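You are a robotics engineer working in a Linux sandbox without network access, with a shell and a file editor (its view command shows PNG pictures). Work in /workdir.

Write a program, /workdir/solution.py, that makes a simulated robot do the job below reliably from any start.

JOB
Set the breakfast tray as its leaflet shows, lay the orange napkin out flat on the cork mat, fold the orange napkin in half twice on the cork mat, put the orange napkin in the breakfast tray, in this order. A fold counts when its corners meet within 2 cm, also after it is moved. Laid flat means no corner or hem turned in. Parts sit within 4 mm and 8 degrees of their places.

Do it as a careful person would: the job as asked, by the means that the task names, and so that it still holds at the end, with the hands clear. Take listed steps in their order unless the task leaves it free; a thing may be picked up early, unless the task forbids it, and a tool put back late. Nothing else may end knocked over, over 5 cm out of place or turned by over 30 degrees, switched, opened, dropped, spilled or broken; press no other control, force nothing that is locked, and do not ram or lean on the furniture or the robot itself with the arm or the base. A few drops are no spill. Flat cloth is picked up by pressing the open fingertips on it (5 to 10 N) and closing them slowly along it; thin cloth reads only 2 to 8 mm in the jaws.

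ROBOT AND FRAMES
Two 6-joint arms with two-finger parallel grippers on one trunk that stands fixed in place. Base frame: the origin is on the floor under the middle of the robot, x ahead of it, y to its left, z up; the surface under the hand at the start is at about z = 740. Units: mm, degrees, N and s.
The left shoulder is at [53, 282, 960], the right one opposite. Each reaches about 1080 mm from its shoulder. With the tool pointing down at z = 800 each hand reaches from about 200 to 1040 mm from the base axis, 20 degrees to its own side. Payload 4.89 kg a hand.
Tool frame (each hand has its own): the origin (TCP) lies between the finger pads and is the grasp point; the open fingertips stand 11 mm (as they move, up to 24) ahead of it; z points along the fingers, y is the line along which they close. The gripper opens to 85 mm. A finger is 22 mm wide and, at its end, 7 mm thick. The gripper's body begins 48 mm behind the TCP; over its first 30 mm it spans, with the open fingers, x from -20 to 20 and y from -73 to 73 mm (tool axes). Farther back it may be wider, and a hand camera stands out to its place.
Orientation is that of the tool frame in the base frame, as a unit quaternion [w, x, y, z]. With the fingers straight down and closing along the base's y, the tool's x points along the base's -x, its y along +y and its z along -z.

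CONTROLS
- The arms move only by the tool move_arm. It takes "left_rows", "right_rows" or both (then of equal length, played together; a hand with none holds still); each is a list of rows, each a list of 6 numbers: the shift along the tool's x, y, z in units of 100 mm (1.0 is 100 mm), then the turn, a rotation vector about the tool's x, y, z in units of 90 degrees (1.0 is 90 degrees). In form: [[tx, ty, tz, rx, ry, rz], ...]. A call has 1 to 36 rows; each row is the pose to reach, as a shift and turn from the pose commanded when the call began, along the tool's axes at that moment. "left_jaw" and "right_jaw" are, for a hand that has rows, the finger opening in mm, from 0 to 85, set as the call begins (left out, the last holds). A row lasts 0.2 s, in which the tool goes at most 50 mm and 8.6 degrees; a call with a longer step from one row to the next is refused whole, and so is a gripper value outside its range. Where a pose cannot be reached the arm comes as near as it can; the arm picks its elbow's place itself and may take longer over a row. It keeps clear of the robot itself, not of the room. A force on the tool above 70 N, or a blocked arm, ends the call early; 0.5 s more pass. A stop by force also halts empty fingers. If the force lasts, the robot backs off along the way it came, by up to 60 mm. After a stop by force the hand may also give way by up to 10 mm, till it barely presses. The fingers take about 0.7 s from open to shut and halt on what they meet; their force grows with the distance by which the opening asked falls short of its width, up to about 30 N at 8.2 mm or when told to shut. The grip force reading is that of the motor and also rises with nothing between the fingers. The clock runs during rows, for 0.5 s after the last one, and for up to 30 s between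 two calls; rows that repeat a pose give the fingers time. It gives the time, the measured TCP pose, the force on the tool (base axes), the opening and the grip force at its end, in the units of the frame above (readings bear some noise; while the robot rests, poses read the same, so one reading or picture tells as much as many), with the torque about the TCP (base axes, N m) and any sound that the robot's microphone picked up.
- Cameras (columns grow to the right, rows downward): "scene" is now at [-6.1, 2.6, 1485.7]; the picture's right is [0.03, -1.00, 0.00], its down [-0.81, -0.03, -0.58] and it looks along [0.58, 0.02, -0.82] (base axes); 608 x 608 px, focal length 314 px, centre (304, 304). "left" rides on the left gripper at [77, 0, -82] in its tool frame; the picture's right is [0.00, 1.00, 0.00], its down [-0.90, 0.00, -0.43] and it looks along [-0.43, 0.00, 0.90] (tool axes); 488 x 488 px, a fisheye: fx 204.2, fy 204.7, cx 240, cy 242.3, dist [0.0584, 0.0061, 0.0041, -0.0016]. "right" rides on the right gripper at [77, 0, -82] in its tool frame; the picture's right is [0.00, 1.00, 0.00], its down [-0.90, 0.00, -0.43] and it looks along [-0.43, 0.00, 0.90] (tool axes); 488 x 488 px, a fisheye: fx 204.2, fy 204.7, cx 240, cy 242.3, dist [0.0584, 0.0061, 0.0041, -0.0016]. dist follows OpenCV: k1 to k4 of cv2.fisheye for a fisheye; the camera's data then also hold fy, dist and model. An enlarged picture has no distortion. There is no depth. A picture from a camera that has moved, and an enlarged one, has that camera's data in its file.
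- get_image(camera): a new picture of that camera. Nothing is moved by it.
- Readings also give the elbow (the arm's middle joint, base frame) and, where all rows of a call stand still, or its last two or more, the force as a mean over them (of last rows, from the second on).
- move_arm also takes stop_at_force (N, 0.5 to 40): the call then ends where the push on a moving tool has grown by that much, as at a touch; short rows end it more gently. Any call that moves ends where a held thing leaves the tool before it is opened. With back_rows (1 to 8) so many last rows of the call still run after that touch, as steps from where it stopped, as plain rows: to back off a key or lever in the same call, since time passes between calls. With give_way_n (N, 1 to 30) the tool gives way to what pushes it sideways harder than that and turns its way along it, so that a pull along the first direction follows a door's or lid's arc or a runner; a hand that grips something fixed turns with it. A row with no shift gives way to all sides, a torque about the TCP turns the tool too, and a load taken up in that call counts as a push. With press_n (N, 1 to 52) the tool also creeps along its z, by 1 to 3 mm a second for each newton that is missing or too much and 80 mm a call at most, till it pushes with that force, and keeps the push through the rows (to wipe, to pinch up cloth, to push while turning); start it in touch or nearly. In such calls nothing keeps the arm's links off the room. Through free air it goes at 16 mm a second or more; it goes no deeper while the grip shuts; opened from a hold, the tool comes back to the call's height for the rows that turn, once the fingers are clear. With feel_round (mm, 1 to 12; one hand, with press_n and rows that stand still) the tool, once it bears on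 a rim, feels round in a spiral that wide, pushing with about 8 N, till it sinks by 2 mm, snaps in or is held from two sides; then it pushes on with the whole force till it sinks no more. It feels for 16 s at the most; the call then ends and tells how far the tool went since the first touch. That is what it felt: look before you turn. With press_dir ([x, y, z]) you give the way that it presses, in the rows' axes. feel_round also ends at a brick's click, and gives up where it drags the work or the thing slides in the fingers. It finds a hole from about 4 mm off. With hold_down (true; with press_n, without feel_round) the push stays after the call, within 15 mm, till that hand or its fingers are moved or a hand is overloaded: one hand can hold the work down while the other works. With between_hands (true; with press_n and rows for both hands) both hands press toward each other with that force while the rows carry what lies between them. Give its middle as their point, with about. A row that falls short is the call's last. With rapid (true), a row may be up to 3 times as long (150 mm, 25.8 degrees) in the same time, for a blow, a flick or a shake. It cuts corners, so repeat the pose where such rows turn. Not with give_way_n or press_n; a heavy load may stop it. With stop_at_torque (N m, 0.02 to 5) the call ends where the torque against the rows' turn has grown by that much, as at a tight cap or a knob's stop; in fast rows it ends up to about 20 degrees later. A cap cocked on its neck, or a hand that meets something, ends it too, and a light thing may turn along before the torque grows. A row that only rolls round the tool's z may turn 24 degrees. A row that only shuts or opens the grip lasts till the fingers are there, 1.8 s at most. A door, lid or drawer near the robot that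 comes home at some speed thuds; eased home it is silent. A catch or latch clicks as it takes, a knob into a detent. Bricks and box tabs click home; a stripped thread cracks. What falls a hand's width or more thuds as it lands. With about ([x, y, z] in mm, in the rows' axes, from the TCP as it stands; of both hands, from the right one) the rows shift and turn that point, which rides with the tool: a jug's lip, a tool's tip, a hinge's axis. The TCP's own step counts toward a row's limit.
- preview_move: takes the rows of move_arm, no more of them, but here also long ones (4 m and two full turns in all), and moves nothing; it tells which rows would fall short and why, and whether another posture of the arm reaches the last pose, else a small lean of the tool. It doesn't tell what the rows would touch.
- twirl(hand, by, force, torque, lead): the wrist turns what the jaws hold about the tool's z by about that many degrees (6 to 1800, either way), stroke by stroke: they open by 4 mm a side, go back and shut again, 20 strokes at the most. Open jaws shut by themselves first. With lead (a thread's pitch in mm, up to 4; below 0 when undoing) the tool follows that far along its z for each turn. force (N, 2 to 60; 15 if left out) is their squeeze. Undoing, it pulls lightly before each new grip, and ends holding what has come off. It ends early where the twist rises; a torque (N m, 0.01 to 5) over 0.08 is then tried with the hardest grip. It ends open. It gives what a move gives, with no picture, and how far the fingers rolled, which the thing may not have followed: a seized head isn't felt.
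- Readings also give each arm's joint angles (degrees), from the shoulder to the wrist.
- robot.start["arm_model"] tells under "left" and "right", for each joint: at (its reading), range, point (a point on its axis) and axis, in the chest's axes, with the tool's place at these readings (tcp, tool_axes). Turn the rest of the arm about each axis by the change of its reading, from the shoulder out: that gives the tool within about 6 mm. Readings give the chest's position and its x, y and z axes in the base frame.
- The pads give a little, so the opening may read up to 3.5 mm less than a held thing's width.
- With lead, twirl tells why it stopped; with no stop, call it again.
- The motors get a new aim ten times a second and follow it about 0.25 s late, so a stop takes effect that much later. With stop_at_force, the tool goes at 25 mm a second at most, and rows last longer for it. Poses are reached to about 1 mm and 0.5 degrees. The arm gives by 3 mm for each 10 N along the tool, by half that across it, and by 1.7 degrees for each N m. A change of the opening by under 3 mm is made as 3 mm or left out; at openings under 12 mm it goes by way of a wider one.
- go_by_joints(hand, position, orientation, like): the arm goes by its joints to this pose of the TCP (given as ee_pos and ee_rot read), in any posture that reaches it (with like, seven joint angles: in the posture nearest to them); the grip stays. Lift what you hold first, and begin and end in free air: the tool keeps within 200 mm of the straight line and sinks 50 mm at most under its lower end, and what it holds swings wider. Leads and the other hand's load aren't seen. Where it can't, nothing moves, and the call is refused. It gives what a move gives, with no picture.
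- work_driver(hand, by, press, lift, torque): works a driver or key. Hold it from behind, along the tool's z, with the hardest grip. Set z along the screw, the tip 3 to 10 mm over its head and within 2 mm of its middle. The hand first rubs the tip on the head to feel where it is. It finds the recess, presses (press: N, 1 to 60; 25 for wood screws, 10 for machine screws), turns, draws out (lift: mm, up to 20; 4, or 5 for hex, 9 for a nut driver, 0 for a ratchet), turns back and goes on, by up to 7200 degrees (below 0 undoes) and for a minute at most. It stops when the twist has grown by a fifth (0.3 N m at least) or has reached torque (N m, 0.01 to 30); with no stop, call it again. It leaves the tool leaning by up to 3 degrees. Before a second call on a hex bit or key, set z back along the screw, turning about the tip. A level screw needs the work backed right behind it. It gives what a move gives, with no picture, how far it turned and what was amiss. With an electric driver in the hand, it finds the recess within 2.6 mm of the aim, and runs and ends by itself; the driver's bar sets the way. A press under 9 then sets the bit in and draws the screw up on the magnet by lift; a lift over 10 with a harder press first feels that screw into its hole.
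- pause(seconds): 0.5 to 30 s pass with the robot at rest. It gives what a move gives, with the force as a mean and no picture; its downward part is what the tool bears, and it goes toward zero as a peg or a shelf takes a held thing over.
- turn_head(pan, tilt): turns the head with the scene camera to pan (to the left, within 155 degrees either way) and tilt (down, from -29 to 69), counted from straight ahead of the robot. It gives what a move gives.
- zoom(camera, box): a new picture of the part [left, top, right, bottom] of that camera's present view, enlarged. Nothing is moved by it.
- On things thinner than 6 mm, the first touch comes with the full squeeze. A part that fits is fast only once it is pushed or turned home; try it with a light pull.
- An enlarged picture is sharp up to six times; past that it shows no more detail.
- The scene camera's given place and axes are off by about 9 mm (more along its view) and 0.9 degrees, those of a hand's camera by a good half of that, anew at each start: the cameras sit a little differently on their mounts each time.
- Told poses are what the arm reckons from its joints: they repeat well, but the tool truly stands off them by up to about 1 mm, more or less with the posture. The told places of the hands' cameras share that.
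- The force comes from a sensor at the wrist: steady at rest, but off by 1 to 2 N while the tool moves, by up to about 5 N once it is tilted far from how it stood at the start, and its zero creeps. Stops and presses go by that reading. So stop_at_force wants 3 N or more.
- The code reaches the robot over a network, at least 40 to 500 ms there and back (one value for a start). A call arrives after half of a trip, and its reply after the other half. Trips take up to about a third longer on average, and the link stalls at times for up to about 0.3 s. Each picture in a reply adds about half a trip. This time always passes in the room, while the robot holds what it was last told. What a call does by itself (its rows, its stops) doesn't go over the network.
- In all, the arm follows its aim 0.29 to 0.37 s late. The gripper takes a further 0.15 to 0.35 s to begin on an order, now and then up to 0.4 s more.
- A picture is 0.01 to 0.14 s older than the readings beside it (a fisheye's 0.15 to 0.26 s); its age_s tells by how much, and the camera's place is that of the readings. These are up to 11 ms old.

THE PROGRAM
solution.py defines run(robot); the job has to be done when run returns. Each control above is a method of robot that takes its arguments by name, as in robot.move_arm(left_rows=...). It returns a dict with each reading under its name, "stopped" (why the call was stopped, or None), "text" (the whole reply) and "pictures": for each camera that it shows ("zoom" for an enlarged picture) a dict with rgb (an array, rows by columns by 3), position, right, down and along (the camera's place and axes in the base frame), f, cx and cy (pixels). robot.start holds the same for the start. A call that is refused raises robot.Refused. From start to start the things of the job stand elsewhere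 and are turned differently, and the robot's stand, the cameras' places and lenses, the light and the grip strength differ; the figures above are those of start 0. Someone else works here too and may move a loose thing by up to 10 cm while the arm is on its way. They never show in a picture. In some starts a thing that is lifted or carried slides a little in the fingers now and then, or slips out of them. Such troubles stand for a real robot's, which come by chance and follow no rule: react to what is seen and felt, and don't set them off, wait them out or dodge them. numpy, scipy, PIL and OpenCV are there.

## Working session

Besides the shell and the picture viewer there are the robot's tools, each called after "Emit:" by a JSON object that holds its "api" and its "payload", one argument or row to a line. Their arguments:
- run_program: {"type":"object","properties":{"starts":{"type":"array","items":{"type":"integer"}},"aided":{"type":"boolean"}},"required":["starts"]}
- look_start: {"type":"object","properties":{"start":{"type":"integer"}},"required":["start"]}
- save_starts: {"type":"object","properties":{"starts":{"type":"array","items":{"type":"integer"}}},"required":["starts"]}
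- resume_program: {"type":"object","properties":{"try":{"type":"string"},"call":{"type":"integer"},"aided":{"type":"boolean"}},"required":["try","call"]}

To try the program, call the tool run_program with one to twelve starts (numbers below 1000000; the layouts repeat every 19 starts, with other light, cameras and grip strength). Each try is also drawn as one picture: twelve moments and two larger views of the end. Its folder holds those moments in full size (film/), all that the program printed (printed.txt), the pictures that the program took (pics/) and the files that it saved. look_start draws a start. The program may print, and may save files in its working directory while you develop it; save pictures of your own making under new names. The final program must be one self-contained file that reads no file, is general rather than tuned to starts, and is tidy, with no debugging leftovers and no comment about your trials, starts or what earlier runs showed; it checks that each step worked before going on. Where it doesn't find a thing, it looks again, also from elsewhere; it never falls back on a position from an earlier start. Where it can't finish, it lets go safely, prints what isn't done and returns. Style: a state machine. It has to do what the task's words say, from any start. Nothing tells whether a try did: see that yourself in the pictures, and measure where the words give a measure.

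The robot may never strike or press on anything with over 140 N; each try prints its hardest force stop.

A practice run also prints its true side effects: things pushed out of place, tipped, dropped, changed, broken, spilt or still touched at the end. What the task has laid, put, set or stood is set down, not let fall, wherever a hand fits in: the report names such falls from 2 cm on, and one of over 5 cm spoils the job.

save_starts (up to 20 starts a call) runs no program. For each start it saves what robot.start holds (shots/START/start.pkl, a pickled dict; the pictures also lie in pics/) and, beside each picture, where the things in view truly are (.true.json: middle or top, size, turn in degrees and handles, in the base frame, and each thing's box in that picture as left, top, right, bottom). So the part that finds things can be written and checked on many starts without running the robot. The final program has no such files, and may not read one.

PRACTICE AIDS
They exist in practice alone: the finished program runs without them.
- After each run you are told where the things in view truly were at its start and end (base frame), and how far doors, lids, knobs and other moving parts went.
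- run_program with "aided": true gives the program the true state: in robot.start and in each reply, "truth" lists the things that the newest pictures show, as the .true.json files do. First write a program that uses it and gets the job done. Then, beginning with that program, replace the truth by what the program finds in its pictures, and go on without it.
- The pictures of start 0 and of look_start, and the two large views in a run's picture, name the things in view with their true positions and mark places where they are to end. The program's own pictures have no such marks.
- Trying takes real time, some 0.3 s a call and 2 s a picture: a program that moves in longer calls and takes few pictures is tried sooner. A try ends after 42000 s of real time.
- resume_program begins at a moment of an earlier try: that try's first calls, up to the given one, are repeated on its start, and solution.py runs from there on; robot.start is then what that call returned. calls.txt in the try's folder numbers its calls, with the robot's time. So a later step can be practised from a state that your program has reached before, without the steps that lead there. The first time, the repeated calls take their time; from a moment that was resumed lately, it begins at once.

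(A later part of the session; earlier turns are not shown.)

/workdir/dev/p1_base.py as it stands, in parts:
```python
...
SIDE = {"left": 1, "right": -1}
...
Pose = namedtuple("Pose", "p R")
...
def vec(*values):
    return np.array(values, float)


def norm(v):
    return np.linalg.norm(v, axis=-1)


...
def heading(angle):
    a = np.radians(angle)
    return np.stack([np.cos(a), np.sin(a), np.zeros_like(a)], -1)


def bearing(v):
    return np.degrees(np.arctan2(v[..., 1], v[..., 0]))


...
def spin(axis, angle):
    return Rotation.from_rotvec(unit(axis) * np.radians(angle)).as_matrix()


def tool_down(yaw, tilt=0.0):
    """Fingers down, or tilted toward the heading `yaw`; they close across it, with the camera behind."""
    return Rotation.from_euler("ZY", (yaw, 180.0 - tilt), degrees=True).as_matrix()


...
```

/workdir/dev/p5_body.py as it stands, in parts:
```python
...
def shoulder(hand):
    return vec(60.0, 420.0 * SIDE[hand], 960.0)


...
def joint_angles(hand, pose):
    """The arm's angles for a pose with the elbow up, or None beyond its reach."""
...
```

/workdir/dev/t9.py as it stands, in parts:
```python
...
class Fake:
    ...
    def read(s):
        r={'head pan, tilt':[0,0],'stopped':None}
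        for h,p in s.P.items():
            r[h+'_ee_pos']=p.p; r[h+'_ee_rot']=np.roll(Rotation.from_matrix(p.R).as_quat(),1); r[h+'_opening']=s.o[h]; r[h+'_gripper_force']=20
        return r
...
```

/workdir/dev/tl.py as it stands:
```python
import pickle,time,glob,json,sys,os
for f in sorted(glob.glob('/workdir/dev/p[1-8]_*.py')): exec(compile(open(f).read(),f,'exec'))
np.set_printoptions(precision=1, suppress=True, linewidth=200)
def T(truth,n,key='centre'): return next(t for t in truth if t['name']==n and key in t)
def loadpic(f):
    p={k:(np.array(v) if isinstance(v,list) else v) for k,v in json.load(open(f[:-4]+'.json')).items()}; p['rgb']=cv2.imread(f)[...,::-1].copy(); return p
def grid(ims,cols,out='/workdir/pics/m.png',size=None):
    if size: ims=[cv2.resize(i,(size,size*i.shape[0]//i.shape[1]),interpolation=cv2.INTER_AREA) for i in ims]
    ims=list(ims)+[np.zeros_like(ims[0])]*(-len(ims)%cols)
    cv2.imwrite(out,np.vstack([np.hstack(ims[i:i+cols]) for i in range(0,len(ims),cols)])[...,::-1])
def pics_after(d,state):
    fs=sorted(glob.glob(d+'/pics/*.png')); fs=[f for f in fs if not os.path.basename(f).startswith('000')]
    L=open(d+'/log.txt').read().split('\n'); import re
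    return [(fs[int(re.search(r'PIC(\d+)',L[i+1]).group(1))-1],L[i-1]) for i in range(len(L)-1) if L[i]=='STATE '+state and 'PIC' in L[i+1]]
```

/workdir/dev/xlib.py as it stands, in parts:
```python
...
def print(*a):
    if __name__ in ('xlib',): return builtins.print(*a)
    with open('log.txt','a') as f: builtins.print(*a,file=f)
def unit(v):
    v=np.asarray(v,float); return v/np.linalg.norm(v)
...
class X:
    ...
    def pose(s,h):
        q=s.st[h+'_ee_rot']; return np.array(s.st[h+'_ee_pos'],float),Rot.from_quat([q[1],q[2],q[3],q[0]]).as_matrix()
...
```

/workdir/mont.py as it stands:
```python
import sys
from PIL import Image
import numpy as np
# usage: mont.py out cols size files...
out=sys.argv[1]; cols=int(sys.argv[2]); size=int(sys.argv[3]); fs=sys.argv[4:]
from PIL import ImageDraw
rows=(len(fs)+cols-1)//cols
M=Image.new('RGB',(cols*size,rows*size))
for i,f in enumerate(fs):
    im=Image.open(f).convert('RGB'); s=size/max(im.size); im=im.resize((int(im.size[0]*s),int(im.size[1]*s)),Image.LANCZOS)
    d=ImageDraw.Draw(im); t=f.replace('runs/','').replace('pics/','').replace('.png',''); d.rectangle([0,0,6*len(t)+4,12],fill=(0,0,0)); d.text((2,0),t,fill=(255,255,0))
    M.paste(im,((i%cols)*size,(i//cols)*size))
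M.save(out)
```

```bash
cd /workdir && cat dev/t9.py; grep -rn "preview_move" runs/041*/log.txt | head -5; grep -n "preview" -r dev/*.py | head
```

```text
exec(open('/workdir/dev/tl.py').read())
class Fake:
    def __init__(s):
        s.P={h:Pose(vec(600,300*SIDE[h],1050),tool_down(0)) for h in SIDE}; s.o=dict.fromkeys(SIDE,85.); s.start=s.read(); s.bad=0; s.lean=0
    def read(s):
        r={'head pan, tilt':[0,0],'stopped':None}
        for h,p in s.P.items():
            r[h+'_ee_pos']=p.p; r[h+'_ee_rot']=np.roll(Rotation.from_matrix(p.R).as_quat(),1); r[h+'_opening']=s.o[h]; r[h+'_gripper_force']=20
        return r
    def move_arm(s,**k):
        for h in SIDE:
            if h+'_rows' in k:
                p=last=s.P[h]
                for r in np.array(k[h+'_rows']):
                    q=Pose(p.p+p.R@r[:3]*100,p.R@Rotation.from_rotvec(r[3:]*np.pi/2).as_matrix())
                    assert norm(q.p-last.p)<50.01 and turn_between(q,last)<8.6
                    s.bad+=not reaches(h,q); (reaches(h,q) or print('\n   ',joint_angles(h,q),end='')); last=q; s.lean=max(s.lean,np.degrees(np.arccos(min(1,-q.R[2,2]))))
                s.P[h]=q
                if h+'_jaw' in k: s.o[h]=max(2,k[h+'_jaw'])
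        return s.read()
MATS=set()
for s in range(19):
    tr=json.load(open(glob.glob(f'/workdir/shots/{s}/pics/*scene.true.json')[0])); tr=tr if isinstance(tr,list) else tr.get('things',tr)
    m=next(t for t in tr if t['name']=='cork mat'); c=m.get('centre') or m.get('top'); MATS.add((int(c[0]),int(c[1]),-45*(s==14))); print(s,c[:2],end=';')
MATS=sorted(MATS)
def rect(c,a,b,yaw): return Cloth(np.array([Slab((1,1,1),c[0],c[1],yaw).point(i*a/2,j*b/2,MAT_Z) for i,j in ((1,1),(-1,1),(-1,-1),(1,-1))]))
for m in MATS:
    f=Fake(); j=NapkinServing(Body(f)); j.mat=Slab(MAT_SIZE,*m); j.tray=Slab(TRAY_SIZE,*j.mat.point(25,-385)[:2],m[2]); j.facing=.7*m[2]; print(m)
    _lay=j.lay
    def lay(*a,**k): print(' [',j.mat.local(a[0]).round(),a[1]-m[2],end=']'); return _lay(*a,**k)
    j.lay=lay; _w=j.watch
    class V: pass
    j.body.zoom=lambda *a:None
    shape=[None]
    def find_cloth(v,c,h): return shape[0](c)
    j.cloth=rect(j.mat.point(0,300),150,150,0); last=[0]
    def way(): return wayv[0]
    wayv=[0]
    def lay2(*a,**k): wayv[0]=a[1]; return lay(*a,**k)
    j.lay=lay2
    sq=lambda c:rect(c,292,292,m[2])
    for st,w in (('take_heap',0),('draw_out',lambda c:rect(c,130,130,way()+45)),('take_edge',0),('draw_out',lambda c:rect(c,150,150,way()+45)),('take_edge',0),
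        ('lay_across',lambda c:rect(c,170,170,way()+45)),('take_next_edge',0),('lay_across',lambda c:rect(c,220,292,way())),('inspect_napkin',lambda c:rect(c,220,292,way())),('take_sides',0),
        ('spread',lambda c:rect(j.mat.point(-140,0),180,292,m[2])),('slide_back',0),('inspect_napkin',sq),('fold_once',0),('check_strip',lambda c:rect(c,150,292,way())),('NEXT',0),('fold_twice',lambda c:rect(c,146,146,way())),('serve',0),('check_served',lambda c:rect(c,146,146,m[2]))):
        shape[0]=w; f.bad=f.lean=0; t0=time.time(); print(' ',st[-6:],end=''); n=(n if st=='NEXT' else getattr(j,st))(); print('>'+n.__name__[:5] if st=='check_strip' else '',end=''); print('','BAD%d'%f.bad if f.bad else '','lean%d'%f.lean if f.lean>1 else '','%.0fs'%(time.time()-t0) if time.time()-t0>1 else '',end=';')
    print()
```

```bash
cd /workdir && ls runs/041* | head -20; head -c 1500 runs/041*/printed.txt | head -30; head -c 2500 runs/041_start0/log.txt 2>/dev/null; grep -rl "preview" runs/*/log.txt runs/*/*.txt 2>/dev/null | head
```

```text
runs/041_start1:
calls.txt
film.png
log.txt
printed.txt
solution.py

runs/041_start10:
calls.txt
film.png
log.txt
printed.txt
solution.py

runs/041_start14:
calls.txt
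film.png
log.txt
printed.txt
solution.py
==> runs/041_start1/printed.txt <==
left 90 -85/30:ok -85/45:ok 0/30:ok 0/45:ok 85/30:ok* 85/45:NO*
left -90 -85/30:ok -85/45:ok 0/30:ok 0/45:ok 85/30:ok* 85/45:NO*
right 90 -85/30:ok -85/45:ok 0/30:ok 0/45:ok 85/30:ok 85/45:NO
right -90 -85/30:ok -85/45:ok 0/30:ok 0/45:ok 85/30:ok 85/45:NO

==> runs/041_start10/printed.txt <==
left 90 -85/30:NO -85/45:NO 0/30:NO* 0/45:NO* 85/30:NO* 85/45:NO*
left -90 -85/30:NO -85/45:NO 0/30:NO* 0/45:NO* 85/30:NO* 85/45:NO*
right 90 -85/30:NO -85/45:NO 0/30:NO 0/45:NO 85/30:NO 85/45:NO
right -90 -85/30:NO -85/45:NO 0/30:NO 0/45:NO 85/30:NO 85/45:NO

==> runs/041_start14/printed.txt <==
left 90 -85/30:NO -85/45:NO 0/30:ok 0/45:ok 85/30:ok 85/45:ok
left -90 -85/30:NO -85/45:NO 0/30:ok 0/45:ok 85/30:ok 85/45:ok
right 90 -85/30:ok* -85/45:ok* 0/30:ok 0/45:ok 85/30:ok 85/45:ok
right -90 -85/30:ok* -85/45:ok* 0/30:ok 0/45:ok 85/30:ok 85/45:ok

==> runs/041_start2/printed.txt <==
left 90 -85/30:ok -85/45:ok 0/30:ok 0/45:ok 85/30:ok 85/45:ok
left -90 -85/30:ok -85/45:ok 0/30:ok 0/45:ok 85/30:ok 85/45:ok
right 90 -85/30:ok -85/45:ok 0/30:ok 0/45:ok 85/30:ok 85/45:ok
right -90 -85/30:ok -85/45:ok 0/30:ok 0/45:ok 85/30:ok 85/45:ok
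runs/002_start0/calls.txt
runs/011_start0/calls.txt
runs/037_start10/calls.txt
runs/041_start1/calls.txt
runs/041_start10/calls.txt
runs/041_start14/calls.txt
runs/041_start2/calls.txt
runs/044_start10/calls.txt
```

```bash
cd /workdir && cat runs/041_start1/solution.py | tail -30; head -c 1500 runs/041_start1/log.txt; echo; head -c 1500 runs/044_start10/printed.txt; tail -30 runs/044_start10/solution.py; head -c 800 runs/044_start10/log.txt
```

```text
    cv2.putText(im,STATE[0],(5,480),0,.8,(255,255,0),2)
    cv2.imwrite('c%02d%s.jpg'%(NPIC[0],'w' if half>100 else 'h'),im[...,::-1]); return cl

def snap(job,p,r=60):
    v=job.body.zoom('scene',circle(p,r)); NPIC[0]+=1; cv2.imwrite('c%02ds.jpg'%NPIC[0],v.rgb[...,::-1])
def report(job,what):
    t=job.body.robot.thing('orange napkin'); cl=job.cloth; f=cl.frame()
    m=f"RESULT {what} sides {norm(f-np.roll(f,1,0))} gaps {np.array([cl.gap_to(p) for p in f])}"
    if t:
        C=np.array(t['own_corners']); m+=f" | open {t['lies_open']} top {t['top_z']} z {C[:,2]} d01,12,23,30,02,13 {np.array([norm(C[a]-C[b]) for a,b in ((0,1),(1,2),(2,3),(3,0),(0,2),(1,3))])}"
    LOG(m)
_tt=ClothHandling.tauten
def _tauten(job):
    g=_tt(job); LOG('    -> TAUT gain %.0f span %.0f'%(g,norm(job.holds['left'].tip-job.holds['right'].tip)),job.body.readings['left_ft_force'],job.body.readings['right_ft_force']); return g
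ClothHandling.tauten=_tauten
def run(robot):
    spy=Spy(robot); job=NapkinServing(Body(spy)); b=job.body
    t=next(t for t in robot.start['truth'] if t['name']=='cork mat'); c=t.get('centre') or t.get('top'); mat=Slab(MAT_SIZE,c[0],c[1],0 if c[1]>-300 else -45)
    b.travel({h:job.parking(h) for h in SIDE},PARK_Z)
    for h in SIDE:
        for cam in (90,-90):
            o=[]
            for y in (-85,0,85):
                for s in (30,45):
                    R=spin(-mat.left,s)@tool_down(mat.yaw+cam); g=Pose(mat.point(-233,y,741)-24*R[:,2],R)
                    now=b.pose(h); way=[Pose(g.p+150*UP+60*mat.ahead,tool_down(mat.yaw+cam)),Pose(g.p+60*UP,R),g]
                    rows=[np.r_[(p.p-now.p)@now.R/100,Rotation.from_matrix(now.R.T@p.R).as_rotvec()*2/np.pi].tolist() for p in way]
                    tx=robot.preview_move(**{h+'_rows':rows})['text']; LOG(h,cam,y,s,joint_angles(h,g),tx[:260].replace('\n',' '))
                    o.append('%d/%d:%s%s'%(y,s,'ok' if 'every row' in tx else 'NO','' if reaches(h,g) else '*'))
            print(h,cam,*o)
  [1 3.7s r6] move_arm l_rows=14 r_rows=14 | l [458.5, 580.5, 1120.0] o85.1 g0.1 F[-0.1, -0.6, 0.3] | r [457.5, -581.4, 1120.2] o85.1 g0.0 F[0.5, 0.0, 0.2]
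     nap [[615, 467, 745], [640, 379, 741], [657, 536, 756], [644, 545, 741]] 0.2 796.0
left 90 -85 30 [ 35.1  33.1 137.9 196.4  73.3 121.3] every row is in reach
left 90 -85 45 [ 40.3  45.2 139.  221.6  62.8 121. ] every row is in reach
left 90 0 30 [ 22.8  33.  147.9 209.   78.8 110. ] every row is in reach
left 90 0 45 [ 27.4  49.8 148.8 240.3  71.  110.1] every row is in reach
left 90 85 30 [  6.1  35.8 156.4 222.   87.   95.3] every row is in reach
left 90 85 45 [  7.8  60.5 157.1 262.3  84.5  95.5] left hand would fall short: row 2, 3 (row 2: the arm would meet the robot's body; short by 12.0 mm and 5.0 degrees; no clear posture reaches the last pose from here; it does with the tool turned by [0.0, -15.0, 0.0] degrees about the base axes)
left -90 -85 30 [ 35.1  33.1 137.9 196.4  73.3 -58.7] every row is in reach
left -90 -85 45 [ 40.3  45.2 139.  221.6  62.8 -59. ] every row is in reach
left -90 0 30 [ 22.8  33.  147.9 209.   78.8 -70. ] every row is in reach
left -90 0 45 [ 27.4  49.8 148.8 240.3  71.  -69.9] every row is in reach
left -90 85 30 [  6.1  35.8 156.4 222.   87.  -84.7] every row is in reach
left -90 85 45 [  7.8  60.5 157.1 262.3  84.5 -84.5] left hand would fall short: row 2, 3 (row 2: the arm would meet the robot's body; short by 12.0 mm and 5.0 degrees; no clear posture reaches the last pose from h
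left 90 -120:0 -90:0 -60:0 -30:0 0:0 30:0
left -90 -120:0 -90:0 -60:0 -30:0 0:0 30:0
right 90 -120:0 -90:0 -60:0 -30:0 0:0 30:0
right -90 -120:0 -90:0 -60:0 -30:0 0:0 30:0
    v=job.body.zoom('scene',circle(p,r)); NPIC[0]+=1; cv2.imwrite('c%02ds.jpg'%NPIC[0],v.rgb[...,::-1])
def report(job,what):
    t=job.body.robot.thing('orange napkin'); cl=job.cloth; f=cl.frame()
    m=f"RESULT {what} sides {norm(f-np.roll(f,1,0))} gaps {np.array([cl.gap_to(p) for p in f])}"
    if t:
        C=np.array(t['own_corners']); m+=f" | open {t['lies_open']} top {t['top_z']} z {C[:,2]} d01,12,23,30,02,13 {np.array([norm(C[a]-C[b]) for a,b in ((0,1),(1,2),(2,3),(3,0),(0,2),(1,3))])}"
    LOG(m)
_tt=ClothHandling.tauten
def _tauten(job):
    g=_tt(job); LOG('    -> TAUT gain %.0f span %.0f'%(g,norm(job.holds['left'].tip-job.holds['right'].tip)),job.body.readings['left_ft_force'],job.body.readings['right_ft_force']); return g
ClothHandling.tauten=_tauten
def run(robot):
    spy=Spy(robot); job=NapkinServing(Body(spy)); b=job.body
    t=next(t for t in robot.start['truth'] if t['name']=='cork mat'); c=t.get('centre') or t.get('top'); mat=Slab(MAT_SIZE,c[0],c[1],0 if c[1]>-300 else -45)
    b.travel({h:job.parking(h) for h in SIDE},PARK_Z)
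    for h in SIDE:
        for cam in (90,-90):
            o=[]
            for y in (-120,-90,-60,-30,0,30):
                best=None
                for s in (0,12,16,20,24,28,32,38,45):
                    R=spin(-mat.left,s)@tool_down(mat.yaw+cam); a=np.radians(s)
                    g=Pose(mat.point(-228+25*np.cos(a),y,730+25*np.sin(a))-22*R[:,2],R)
                    now=b.pose(h); way=[Pose(g.p+150*UP+100*mat.ahead,tool_down(mat.yaw+cam)),Pose(g.p+30*UP-18*mat.ahead,R),Pose(g.p-18*mat.ahead,R),g]
                    rows=[np.r_[(p.p-now.p)@now.R/100,Rotation.from_matrix(now.R.T@p.R).as_rotvec()*2/np.pi].tolist() for p in way]
                    tx=robot.preview_move(**{h+'_rows':rows})['text']
                    if 'every row' not in tx: LOG(h,cam,y,s,joint_angles(h,g),way[2].p-242*R[:,2],tx[:260].replace('\n',' ')); break
                    best=s
                o.append('%d:%s'%(y,best))
            print(h,cam,*o)
  [1 3.3s r4] move_arm l_rows=13 r_rows=13 | l [460.9, 575.7, 1119.7] o85.3 g0.1 F[-0.6, 0.2, 0.2] | r [456.3, -586.6, 1119.8] o85.3 g0.1 F[-0.3, 0.3, 0.5]
     nap [[398, 476, 741], [432, 374, 743], [368, 499, 754], [419, 560, 741]] 0.17 805.0
left 90 -120 12 [ 53.   24.7 134.1 166.1  80.4 142.4] [186.6   5.  993.4] left hand would fall short: row 3, 4 (row 3: the arm would meet the robot's body; short by 25.0 mm and 0.0 degrees; another posture of the arm reaches the last pose)
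left 90 -90 12 [ 50.4  22.8 138.6 169.2  80.8 139.8] [186.6  35.  993.4] left hand would fall short: row 3, 4 (row 3: the arm would meet the robot's body; short by 25.0 mm and 0.0 degrees; another posture of the arm reaches the last pose)
left 90 -60 12 [ 47.4  21.2 143.  172.4  81.2 136.7] [186.6  65.  993.4] lef
```

```bash
cd /workdir && cat dev/tl.py | head -20; cat > dev/t14.py <<'E'
exec(open('/workdir/dev/tl.py').read())
def parts(hand,pose):
    x, z = pose.R[:, 0], pose.R[:, 2]
    wrist = pose.p - 242 * z - shoulder(hand)
    swing = bearing(wrist) + SIDE[hand] * np.degrees(np.arcsin(134 / norm(wrist[:2])))
    out, hinge = heading(swing), heading(swing + 90.0)
    link = unit(np.cross(z, hinge))
    joint = wrist - 100 * link
    return wrist+shoulder(hand), joint+shoulder(hand), joint+shoulder(hand)+SIDE[hand]*134*hinge
for nm,hand,p,s in (('60','left',(455,137,782),55),('61','left',(404,96,794),55),('72','right',(405,-13,787),55),('74','left',(454,89,778),55),('58','left',(413,147,758),46),('ok2','right',(367,-14,745),43),('ok0','left',(505,135,745),55)):
    R=spin(vec(0,-1,0),s)@tool_down(90)
    P=Pose(vec(*p),R); print(nm,hand,*parts(hand,P),joint_angles(hand,P))
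for nm,hand,y,s in (('ok','left',0,45),('ok','left',85,30),('NO','left',85,45),('NOr','right',85,45),('okr','right',0,45)):
    R=spin(vec(0,-1,0),s)@tool_down(90); P=Pose(vec(663-233,175+y,741)-24*R[:,2],R); print(nm,hand,*parts(hand,P),joint_angles(hand,P))
E
python3 dev/t14.py; ./st 047_start57 scoop_end 1 | cut -c1-200;  ./st 047_start59 scoop_end 1 | cut -c1-200
```

```text
import pickle,time,glob,json,sys,os
for f in sorted(glob.glob('/workdir/dev/p[1-8]_*.py')): exec(compile(open(f).read(),f,'exec'))
np.set_printoptions(precision=1, suppress=True, linewidth=200)
def T(truth,n,key='centre'): return next(t for t in truth if t['name']==n and key in t)
def loadpic(f):
    p={k:(np.array(v) if isinstance(v,list) else v) for k,v in json.load(open(f[:-4]+'.json')).items()}; p['rgb']=cv2.imread(f)[...,::-1].copy(); return p
def grid(ims,cols,out='/workdir/pics/m.png',size=None):
    if size: ims=[cv2.resize(i,(size,size*i.shape[0]//i.shape[1]),interpolation=cv2.INTER_AREA) for i in ims]
    ims=list(ims)+[np.zeros_like(ims[0])]*(-len(ims)%cols)
    cv2.imwrite(out,np.vstack([np.hstack(ims[i:i+cols]) for i in range(0,len(ims),cols)])[...,::-1])
def pics_after(d,state):
    fs=sorted(glob.glob(d+'/pics/*.png')); fs=[f for f in fs if not os.path.basename(f).startswith('000')]
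    L=open(d+'/log.txt').read().split('\n'); import re
    return [(fs[int(re.search(r'PIC(\d+)',L[i+1]).group(1))-1],L[i-1]) for i in range(len(L)-1) if L[i]=='STATE '+state and 'PIC' in L[i+1]]
60 left [256.8 137.  920.8] [202.8 171.1 843.8] [274.5 284.4 843.8] [ 32.3  50.8 140.3 241.5  64.  109.9]
61 left [205.8  96.  932.8] [155.4 144.  860.9] [247.9 241.  860.9] [ 43.6  47.1 140.5 233.5  55.6 118.7]
72 right [206.8 -13.  925.8] [160.6 -72.4 859.9] [ 266.4 -154.6  859.9] [ 52.1  46.8 129.3 217.4 130.3 -53.6]
74 left [255.8  89.  916.8] [203.7 131.1 842.5] [288.1 235.3 842.5] [ 39.   50.  134.7 232.7  59.  114.9]
58 left [238.9 147.  926.1] [175.4 187.5 860.3] [247.4 300.5 860.3] [ 32.5  48.8 145.6 235.5  67.2 113.9]
ok2 right [202. -14. 922.] [149.1 -83.1 872.7] [ 255.5 -164.5  872.7] [ 52.6  44.3 132.1 205.9 122.8 -46.3]
ok0 left [306.8 135.  883.8] [252.  164.5 805.5] [315.5 282.5 805.5] [ 28.3  56.9 132.8 241.2  67.2 107.2]
ok left [241.9 175.  929.1] [175.5 209.4 862.7] [237.1 328.4 862.7] [ 27.4  49.8 148.8 240.3  71.  110.1]
ok left [297.  260.  971.4] [210.8 269.2 921.6] [225.  402.4 921.6] [  6.1  35.8 156.4 222.   87.   95.3]
NO left [241.9 260.  929.1] [171.5 269.6 858.7] [189.6 402.4 858.7] [  7.8  60.5 157.1 262.3  84.5  95.5]
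NOr right [241.9 260.  929.1] [201.8 177.6 889. ] [322.3 119.  889. ] [ 64.   56.5  84.8 164.9 129.5 -34.5]
okr right [241.9 175.  929.1] [197.8  96.8 885. ] [314.5  31.  885. ] [ 60.6  50.8 100.5 177.4 128.  -38.6]
STATE scoop_end
 [340 839.0s] r=17 r_jaw=51.3 l=17 l_jaw=51.3 | l [506,134,802] o51.1 g0.1 | r [460,-579,1120] o52.2 g0.0 
 [341 843.1s] l=15 | l [528,132,780] o51.1 g0.0 
 nap [[809,199,744],[807,191,744],[513,192,750],[523,195,755]] 0.51 759.0
 [342 845.1s] l=3 l_jaw=40.8 | l [525,132,776] o41.1 g0.1 
 nap [[809,199,744],[807,191,744],[513,192,749],[523,194,754]] 0.5 759.0
 [343 847.0s] l=3 l_jaw=30.4 | l [520,132,772] o30.3 g0.1 
 [344 848.8s] l=3 l_jaw=20.0 | l [517,133,769] o20.4 g0.1 
 nap [[809,199,744],[807,191,744],[514,192,750],[523,194,754]] 0.51 760.0
 [345 850.6s] l=1 l_jaw=0.0 | l [517,133,770] o1.9 g39.9 
 nap [[809,199,744],[807,191,744],[516,192,756],[526,195,759]] 0.5 765.0
STATE scoop_end
 [262 546.2s] l=15 l_jaw=61.6 r=15 r_jaw=61.6 | l [489,455,1119] o62.4 g0.1 | r [367,-14,805] o62.4 g0.1 
 [263 550.3s] r=16 | r [392,-14,781] o62.4 g0.1 
 nap [[364,47,742],[657,51,745],[660,51,744],[365,41,740]] 0.51 761.0
 [264 552.4s] r=4 r_jaw=47.7 | r [385,-14,778] o48.5 g0.2 
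 nap [[364,47,740],[657,51,745],[660,51,744],[365,41,738]] 0.51 760.0
 [265 554.7s] r=4 r_jaw=33.9 | r [377,-13,776] o34.3 g0.0 
 [266 557.0s] r=4 r_jaw=20.0 | r [373,-13,771] o20.4 g0.0 
 nap [[364,47,741],[657,51,745],[660,51,744],[365,41,739]] 0.51 761.0
 [267 558.5s] r=1 r_jaw=0.0 | r [373,-13,771] o1.9 g27.6 
 nap [[365,44,747],[657,51,745],[659,51,744],[366,39,745]] 0.51 765.0
```

```bash
cd /workdir && cat f2.py; python3 f2.py 047 2>&1 | cut -c1-220 | head -60
```

```text
import glob,re,sys,json,pickle,numpy as np,subprocess
fs=[]
for d in sorted(glob.glob('runs/%s_*'%sys.argv[1])):
    L=open(d+'/log.txt').read().split('\n'); st=''; nap=None
    if not any('STATE fold_twice' in l for l in L): continue
    m=pickle.load(open(d+'/cal.pkl','rb'))[1]; a=np.radians(m[2]); R=np.array([[np.cos(a),np.sin(a),0],[-np.sin(a),np.cos(a),0],[0,0,1]]); order=None
    def show(tag):
        c=(nap-[m[0],m[1],744])@R.T; c=c[order]; D=np.linalg.norm(c[:,None]-c[None],axis=2).max(); D2=np.linalg.norm((c[:,None]-c[None])[...,:2],axis=2).max()
        print(d[-2:],tag.ljust(11),*['(%d,%d,%d)'%tuple(np.round(p-([c[0,0],c[0,1],0] if i else 0))) for i,p in enumerate(c)],'max %.0f/%.0f'%(D,D2) if D<99 else '')
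    for i,l in enumerate(L+['STATE end']):
        if l.startswith('STATE'):
            if st in('check_strip','fold_twice','check_served') or (len(sys.argv)>2 and st in('scoop_end','sweep_end')): show(st)
            st=l.split()[1]
            if st=='fold_once':
                c=(nap-[m[0],m[1],744])@R.T; order=[np.argmax(c[:,0]*p+c[:,1]*q) for p,q in ((1,-1),(1,1),(-1,1),(-1,-1))]
        elif l.startswith('     nap'): nap=np.array(json.loads(l[9:l.rindex(']')+1]))+.5
        elif '-> cloth' in l and st in('check_strip','fold_twice','check_served'):
            n=int(l.split()[2]); fs+=sum([glob.glob('%s/c%02d?.jpg'%(d,k)) for k in ({'check_strip':[n],'fold_twice':[n-2,n-1,n,n+1],'check_served':[n]}[st])],[])
subprocess.run(['python3','mont.py','pics/m.png','6','250']+fs)
57 check_strip (45,66,0) (2,8,0) (-289,4,0) (-294,2,-14) 
57 fold_twice  (45,69,0) (3,7,0) (14,5,0) (19,3,8) max 20/19
57 check_served (-29,-256,4) (1,1,4) (5,5,4) (-12,-12,4) max 24/24
59 check_strip (48,75,0) (-3,0,2) (-294,-2,-14) (-289,-6,-18) 
59 fold_twice  (48,76,0) (5,-5,0) (3,2,8) (0,-3,12) max 13/7
59 check_served (-20,-244,4) (6,-4,4) (-3,-11,8) (1,-15,14) max 18/15
66 check_strip (48,72,0) (-7,4,6) (-294,1,-14) (-293,-12,-6) 
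66 fold_twice  (48,72,0) (-6,3,4) (5,0,14) (-2,-9,6) max 15/13
66 check_served (-19,-251,4) (-2,-4,8) (4,1,18) (10,-15,8) max 20/18
67 check_strip (142,70,0) (2,5,4) (-289,6,14) (-286,3,12) 
67 fold_twice  (141,70,0) (2,4,2) (9,4,12) (-4,-12,18) max 23/21
67 check_served (-5,-245,4) (-1,0,6) (3,1,10) (14,-15,10) max 22/21
67 check_strip (148,71,0) (-5,4,10) (-295,6,6) (-296,7,2) 
67 fold_twice  (145,71,0) (-4,4,8) (2,10,14) (-3,2,14) max 17/10
67 check_served (-14,-256,4) (0,4,10) (-4,8,14) (0,-10,10) max 19/18
```

```bash
cd /workdir && for s in 57 59 66; do ./st 047_start$s check_strip 1 | tail -3 | cut -c1-220; ./st 047_start$s scoop_end 1 | tail -3| cut -c1-200; ./st 047_start$s fold_twice 1 | cut -c1-200; done
```

```text
 [337 832.2s] r=21 r_jaw=85.0 l=21 l_jaw=85.0 | l [733,92,992] o85.1 g0.0 | r [458,-578,1123] o84.7 g0.0 
 -> cloth 18 area 0.528 [([817,56],87),([805,201],105),([519,194],100),([512,51],77)]
RESULT check_strip sides [300.3 149.4 298.4 153] gaps [ 0.1 11.5 9.5 1] | open 0.51 top 758.0 z [744. 744. 730. 744.] d01,12,23,30,02,13 [ 8.2 294.3 15. 291. 296.4 289. ]
 nap [[809,199,744],[807,191,744],[514,192,750],[523,194,754]] 0.51 760.0
 [345 850.6s] l=1 l_jaw=0.0 | l [517,133,770] o1.9 g39.9 
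 nap [[809,199,744],[807,191,744],[516,192,756],[526,195,759]] 0.5 765.0
STATE fold_twice
 [347 856.8s] l=22 | l [815,138,777] o1.9 g40.4 
 nap [[811,201,744],[808,194,744],[822,196,765],[820,194,746]] 0.25 774.0
 nap [[811,201,744],[808,194,744],[821,196,765],[820,194,746]] 0.25 774.0
 [349 859.1s] l=1 l_jaw=20.0 | l [815,138,777] o20.0 g0.1 
 nap [[810,200,744],[807,194,744],[825,197,757],[820,194,744]] 0.26 766.0
 [350 860.8s] l=3 | l [827,139,789] o20.0 g0.0 
 nap [[810,201,744],[807,194,744],[826,197,751],[821,199,744]] 0.26 760.0
 [351 862.8s] l=2 l_jaw=52.0 | l [827,139,789] o52.2 g0.0 
 [352 864.4s] l=3 | l [823,140,830] o52.2 g0.1 
 [353 868.4s] r=15 r_jaw=85.0 l=15 l_jaw=85.0 | l [816,107,931] o85.1 g0.0 | r [458,-580,1119] o84.7 g0.1 
 -> cloth 22 area 0.281 [([827,57],94),([827,200],93),([675,208],83),([675,50],86)]
RESULT fold_twice sides [156.3 150.6 158.9 153] gaps [3.3 4.5 3.3 1] | open 0.26 top 760.0 z [744. 744. 751. 744.] d01,12,23,30,02,13 [ 7.6 20.5 8.8 11.2 17.9 14]
 [259 540.3s] l=19 l_jaw=85.0 r=19 r_jaw=85.0 | l [486,454,1119] o85.2 g0.0 | r [573,25,992] o85.2 g0.1 
 -> cloth 10 area 0.512 [([670,-93],81),([661,52],93),([372,47],87),([365,-94],80)]
RESULT check_strip sides [293. 148.9 292.9 149] gaps [0.8 3.4 6.8 0] | open 0.51 top 756.0 z [729. 745. 744. 725.] d01,12,23,30,02,13 [291.5 3.2 289.7 7.5 294.4 286]
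 nap [[364,47,741],[657,51,745],[660,51,744],[365,41,739]] 0.51 761.0
 [267 558.5s] r=1 r_jaw=0.0 | r [373,-13,771] o1.9 g27.6 
 nap [[365,44,747],[657,51,745],[659,51,744],[366,39,745]] 0.51 765.0
STATE fold_twice
 [269 564.2s] r=21 | r [658,-8,775] o1.9 g28.2 
 nap [[658,54,760],[659,47,745],[660,51,744],[653,50,765]] 0.27 767.0
 [271 566.2s] r=1 r_jaw=20.0 | r [658,-8,776] o19.9 g0.1 
 nap [[660,54,754],[661,48,744],[660,51,744],[657,50,758]] 0.27 759.0
 [272 567.6s] r=3 | r [670,-8,788] o19.9 g0.0 
 nap [[663,54,752],[665,47,744],[660,52,744],[660,49,756]] 0.26 759.0
 [273 569.5s] r=2 r_jaw=52.0 | r [670,-8,788] o52.1 g0.1 
 [274 571.0s] r=3 | r [670,-8,829] o52.1 g0.0 
 [275 574.5s] l=13 l_jaw=85.0 r=13 r_jaw=85.0 | l [488,454,1119] o85.2 g0.1 | r [651,35,931] o85.2 g0.1 
 -> cloth 14 area 0.272 [([666,-96],88),([665,57],91),([519,54],90),([519,-96],85)]
RESULT fold_twice sides [150.3 155.7 152.3 151] gaps [2. 3. 3.8 1] | open 0.26 top 759.0 z [752. 744. 744. 756.] d01,12,23,30,02,13 [10.8 7.1 12.4 7.1 8.8 13]
 [303 751.3s] r=21 r_jaw=85.0 l=21 l_jaw=85.0 | l [784,38,992] o85.2 g0.0 | r [445,-606,1118] o84.8 g0.0 
 -> cloth 16 area 0.512 [([868,2],85),([858,148],87),([572,141],94),([563,5],77)]
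RESULT check_strip sides [297.4 148.4 286.3 150] gaps [1. 2.1 7.7 1] | open 0.51 top 756.0 z [744. 749. 730. 737.] d01,12,23,30,02,13 [ 9.5 287.6 14.8 293.3 294.3 286]
 [310 769.2s] l=3 l_jaw=20.0 | l [568,86,768] o20.4 g0.1 
 [311 770.9s] l=1 l_jaw=0.0 | l [568,86,769] o2.0 g42.6 
 nap [[861,146,744],[854,150,749],[567,143,751],[576,134,759]] 0.51 765.0
STATE fold_twice
 [313 777.3s] l=22 | l [852,92,777] o2.0 g41.5 
 nap [[861,146,744],[855,149,747],[859,147,762],[858,136,753]] 0.26 776.0
 [315 779.7s] l=1 l_jaw=20.0 | l [851,92,776] o20.0 g0.0 
 nap [[861,146,744],[855,149,747],[864,146,760],[859,136,750]] 0.26 775.0
 [316 781.4s] l=3 | l [862,92,790] o20.0 g0.0 
 nap [[861,146,744],[855,149,747],[866,146,757],[859,137,749]] 0.26 772.0
 [317 783.5s] l=2 l_jaw=52.0 | l [863,92,790] o52.0 g0.0 
 [318 785.2s] l=3 | l [858,94,830] o52.0 g0.1 
 [319 789.4s] r=15 r_jaw=85.0 l=15 l_jaw=85.0 | l [859,50,931] o84.8 g0.1 | r [447,-605,1120] o84.8 g0.0 
 -> cloth 20 area 0.274 [([865,1],93),([871,149],98),([721,156],85),([718,2],86)]
RESULT fold_twice sides [150.6 152.4 157.7 150] gaps [2.6 4.4 3.4 0] | open 0.26 top 772.0 z [744. 747. 757. 749.] d01,12,23,30,02,13 [ 7.3 15.2 13.9 10.5 13.9 12]
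```

View /workdir/pics/m.png

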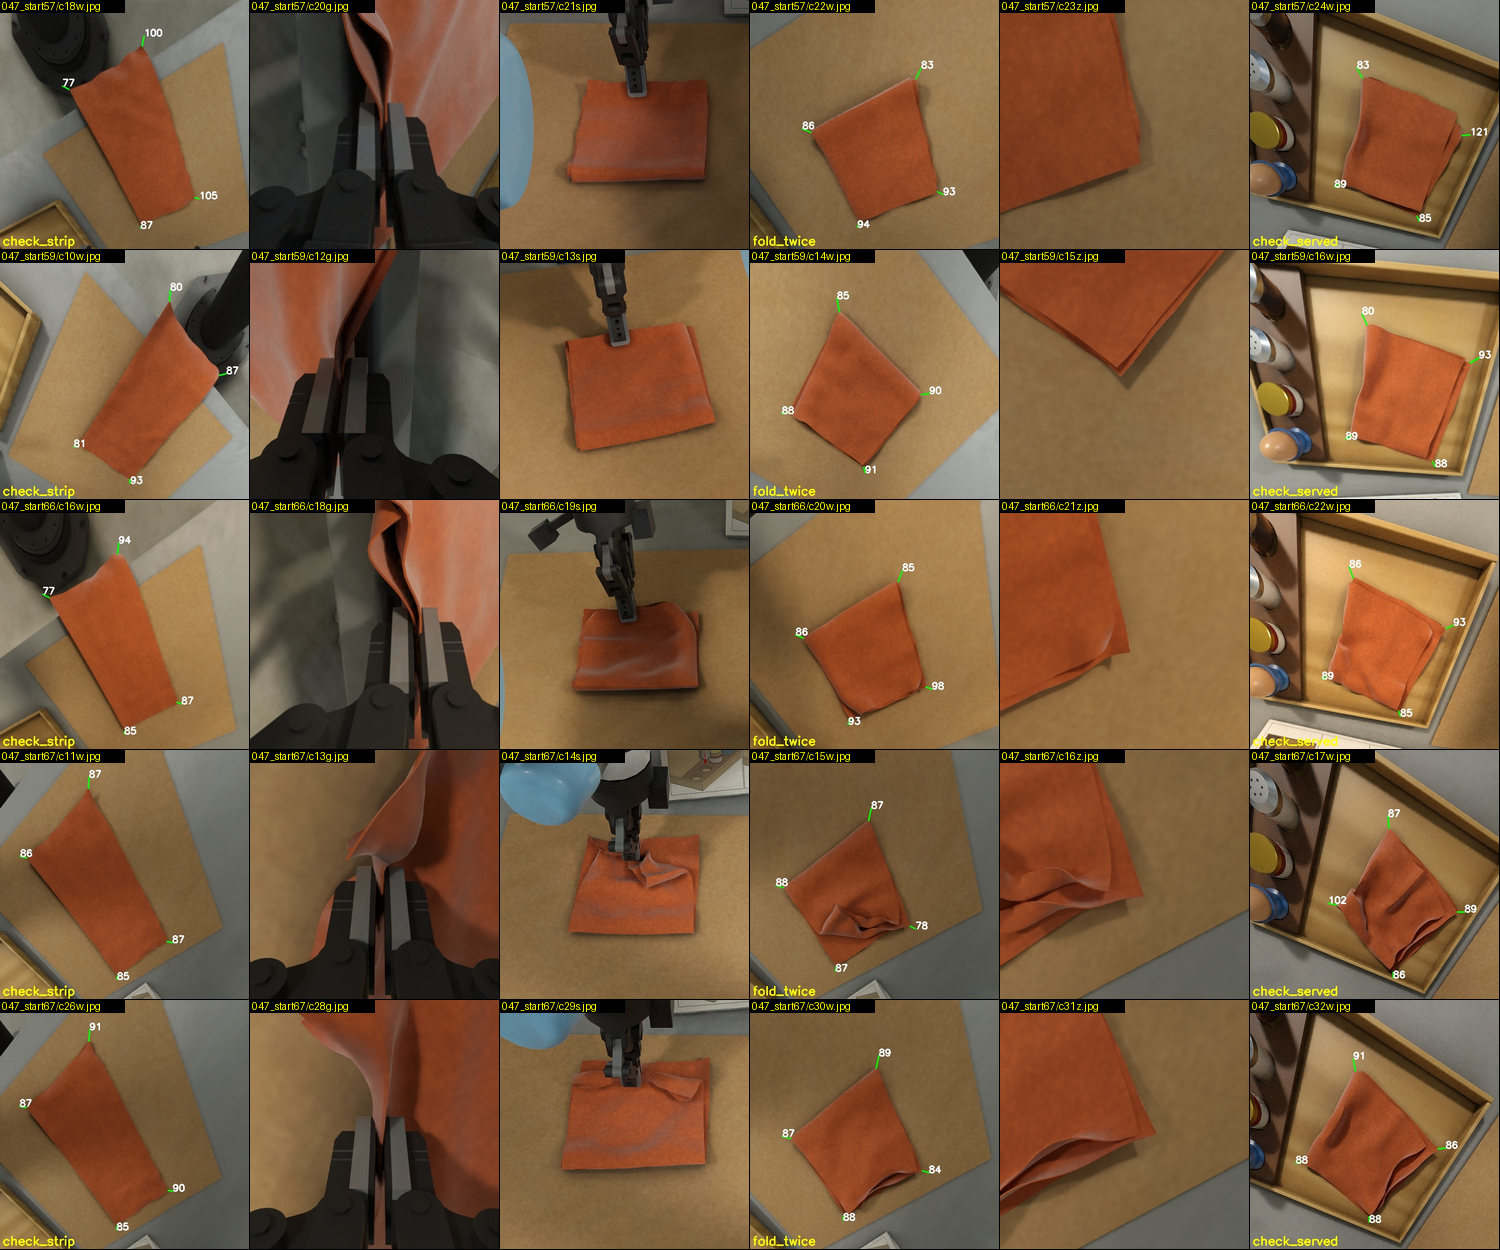

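```bash
cd /workdir && ./st 047_start71 draw_out 3 | cut -c1-200; ./st 047_start71 take_edge 3 | cut -c1-220; ./st 047_start71 regroup 2 | cut -c1-200; python3 mont.py pics/m.png 5 300 $(ls runs/047_start71/c*w.jpg | head -5) $(ls runs/047_start68/c*w.jpg | head -15)
```

```text
STATE draw_out
 [188 381.5s] r=6 | r [594,-627,1009] o2.4 g11.5 
 nap [[575,-585,972],[585,-615,972],[625,-566,744],[659,-571,750]] 0.11 1002.0
 [189 385.9s] r=17 | r [721,-159,1128] o2.4 g11.5 
 nap [[706,-112,1094],[712,-146,1093],[755,-115,847],[789,-130,834]] 0.08 1121.0
 [190 391.3s] r=22 | r [622,-526,791] o2.4 g11.5 
 nap [[604,-488,776],[614,-509,768],[701,-279,747],[740,-288,761]] 0.33 788.0
 [191 394.0s] r=9 | r [595,-627,773] o2.4 g11.5 
 nap [[584,-598,778],[587,-612,755],[672,-383,746],[711,-391,761]] 0.33 778.0
 [192 398.1s] l=16 l_jaw=85.0 | l [609,-256,982] o85.2 g0.0 
 nap [[584,-597,779],[587,-612,755],[672,-383,746],[711,-391,761]] 0.33 779.0
 -> cloth 5 area 0.244 [([761,-408],85),([652,-369],91),([671,-628],47)]
STATE take_edge
 [194 403.6s] l=15 l_jaw=42.0 | l [690,-324,800] o42.4 g0.0 
 nap [[584,-598,779],[587,-612,755],[672,-383,746],[711,-391,761]] 0.33 779.0
 [195 404.9s] l=2 | l [682,-349,771] o42.4 g0.2 
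 nap [[583,-597,779],[587,-612,755],[672,-383,746],[711,-391,761]] 0.33 779.0
 [196 406.6s] press_n=7.0 l=3 | l [681,-354,767] o42.8 g0.7 
 nap [[584,-597,778],[587,-612,755],[672,-383,746],[711,-391,761]] 0.32 778.0
 [197 409.4s] press_n=7.0 l=3 l_jaw=14.0 | l [680,-354,769] o10.4 g2.5 
 nap [[583,-597,778],[587,-612,755],[672,-383,746],[711,-391,761]] 0.32 778.0
 [198 411.1s] l=3 l_jaw=0.0 | l [680,-354,769] o0.0 g26.4 
 nap [[584,-597,778],[587,-612,755],[672,-383,746],[711,-391,761]] 0.32 778.0
 [199 412.5s] l=4 | l [680,-355,776] o0.0 g27.3 
 TEXT stopped in row 4 (left hand): the held thing left the tool; the commanded pose is now the measured one
 nap [[584,-597,779],[587,-612,755],[672,-383,746],[711,-391,761]] 0.33 779.0
 [200 414.6s] l=2 l_jaw=52.0 | l [680,-355,776] o52.8 g0.0 
 [201 416.1s] l=3 | l [675,-348,829] o52.8 g0.0 
 [202 418.6s] l=8 l_jaw=54.0 | l [686,-318,799] o52.8 g0.0 
 nap [[584,-597,778],[587,-612,755],[672,-383,746],[711,-391,761]] 0.33 778.0
 [203 420.0s] l=2 | l [675,-343,768] o52.8 g0.0 
 nap [[583,-597,778],[587,-612,755],[672,-383,746],[711,-391,761]] 0.33 778.0
 [204 421.5s] press_n=7.0 l=3 | l [676,-348,766] o53.2 g1.4 
 nap [[583,-596,778],[587,-612,755],[672,-383,746],[711,-391,761]] 0.32 778.0
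 [205 424.4s] press_n=7.0 l=3 l_jaw=18.0 | l [676,-348,768] o17.6 g0.1 
 nap [[583,-597,778],[587,-612,755],[672,-383,746],[711,-391,761]] 0.32 778.0
 [206 426.9s] l=3 l_jaw=0.0 | l [675,-347,768] o0.0 g24.3 
 nap [[583,-596,778],[587,-612,755],[672,-383,746],[711,-391,761]] 0.32 778.0
 [207 428.6s] l=4 | l [675,-348,777] o0.0 g24.4 
 nap [[584,-597,778],[587,-612,755],[672,-383,746],[711,-391,761]] 0.33 778.0
 [208 430.6s] l=2 l_jaw=52.0 | l [675,-348,777] o52.0 g0.0 
 [209 432.2s] l=3 | l [675,-348,830] o52.0 g0.1 
STATE regroup
 [210 436.9s] l=19 l_jaw=85.0 | l [423,190,1119] o85.2 g0.0 
 nap [[584,-597,779],[587,-612,755],[672,-383,746],[711,-391,761]] 0.33 779.0
```

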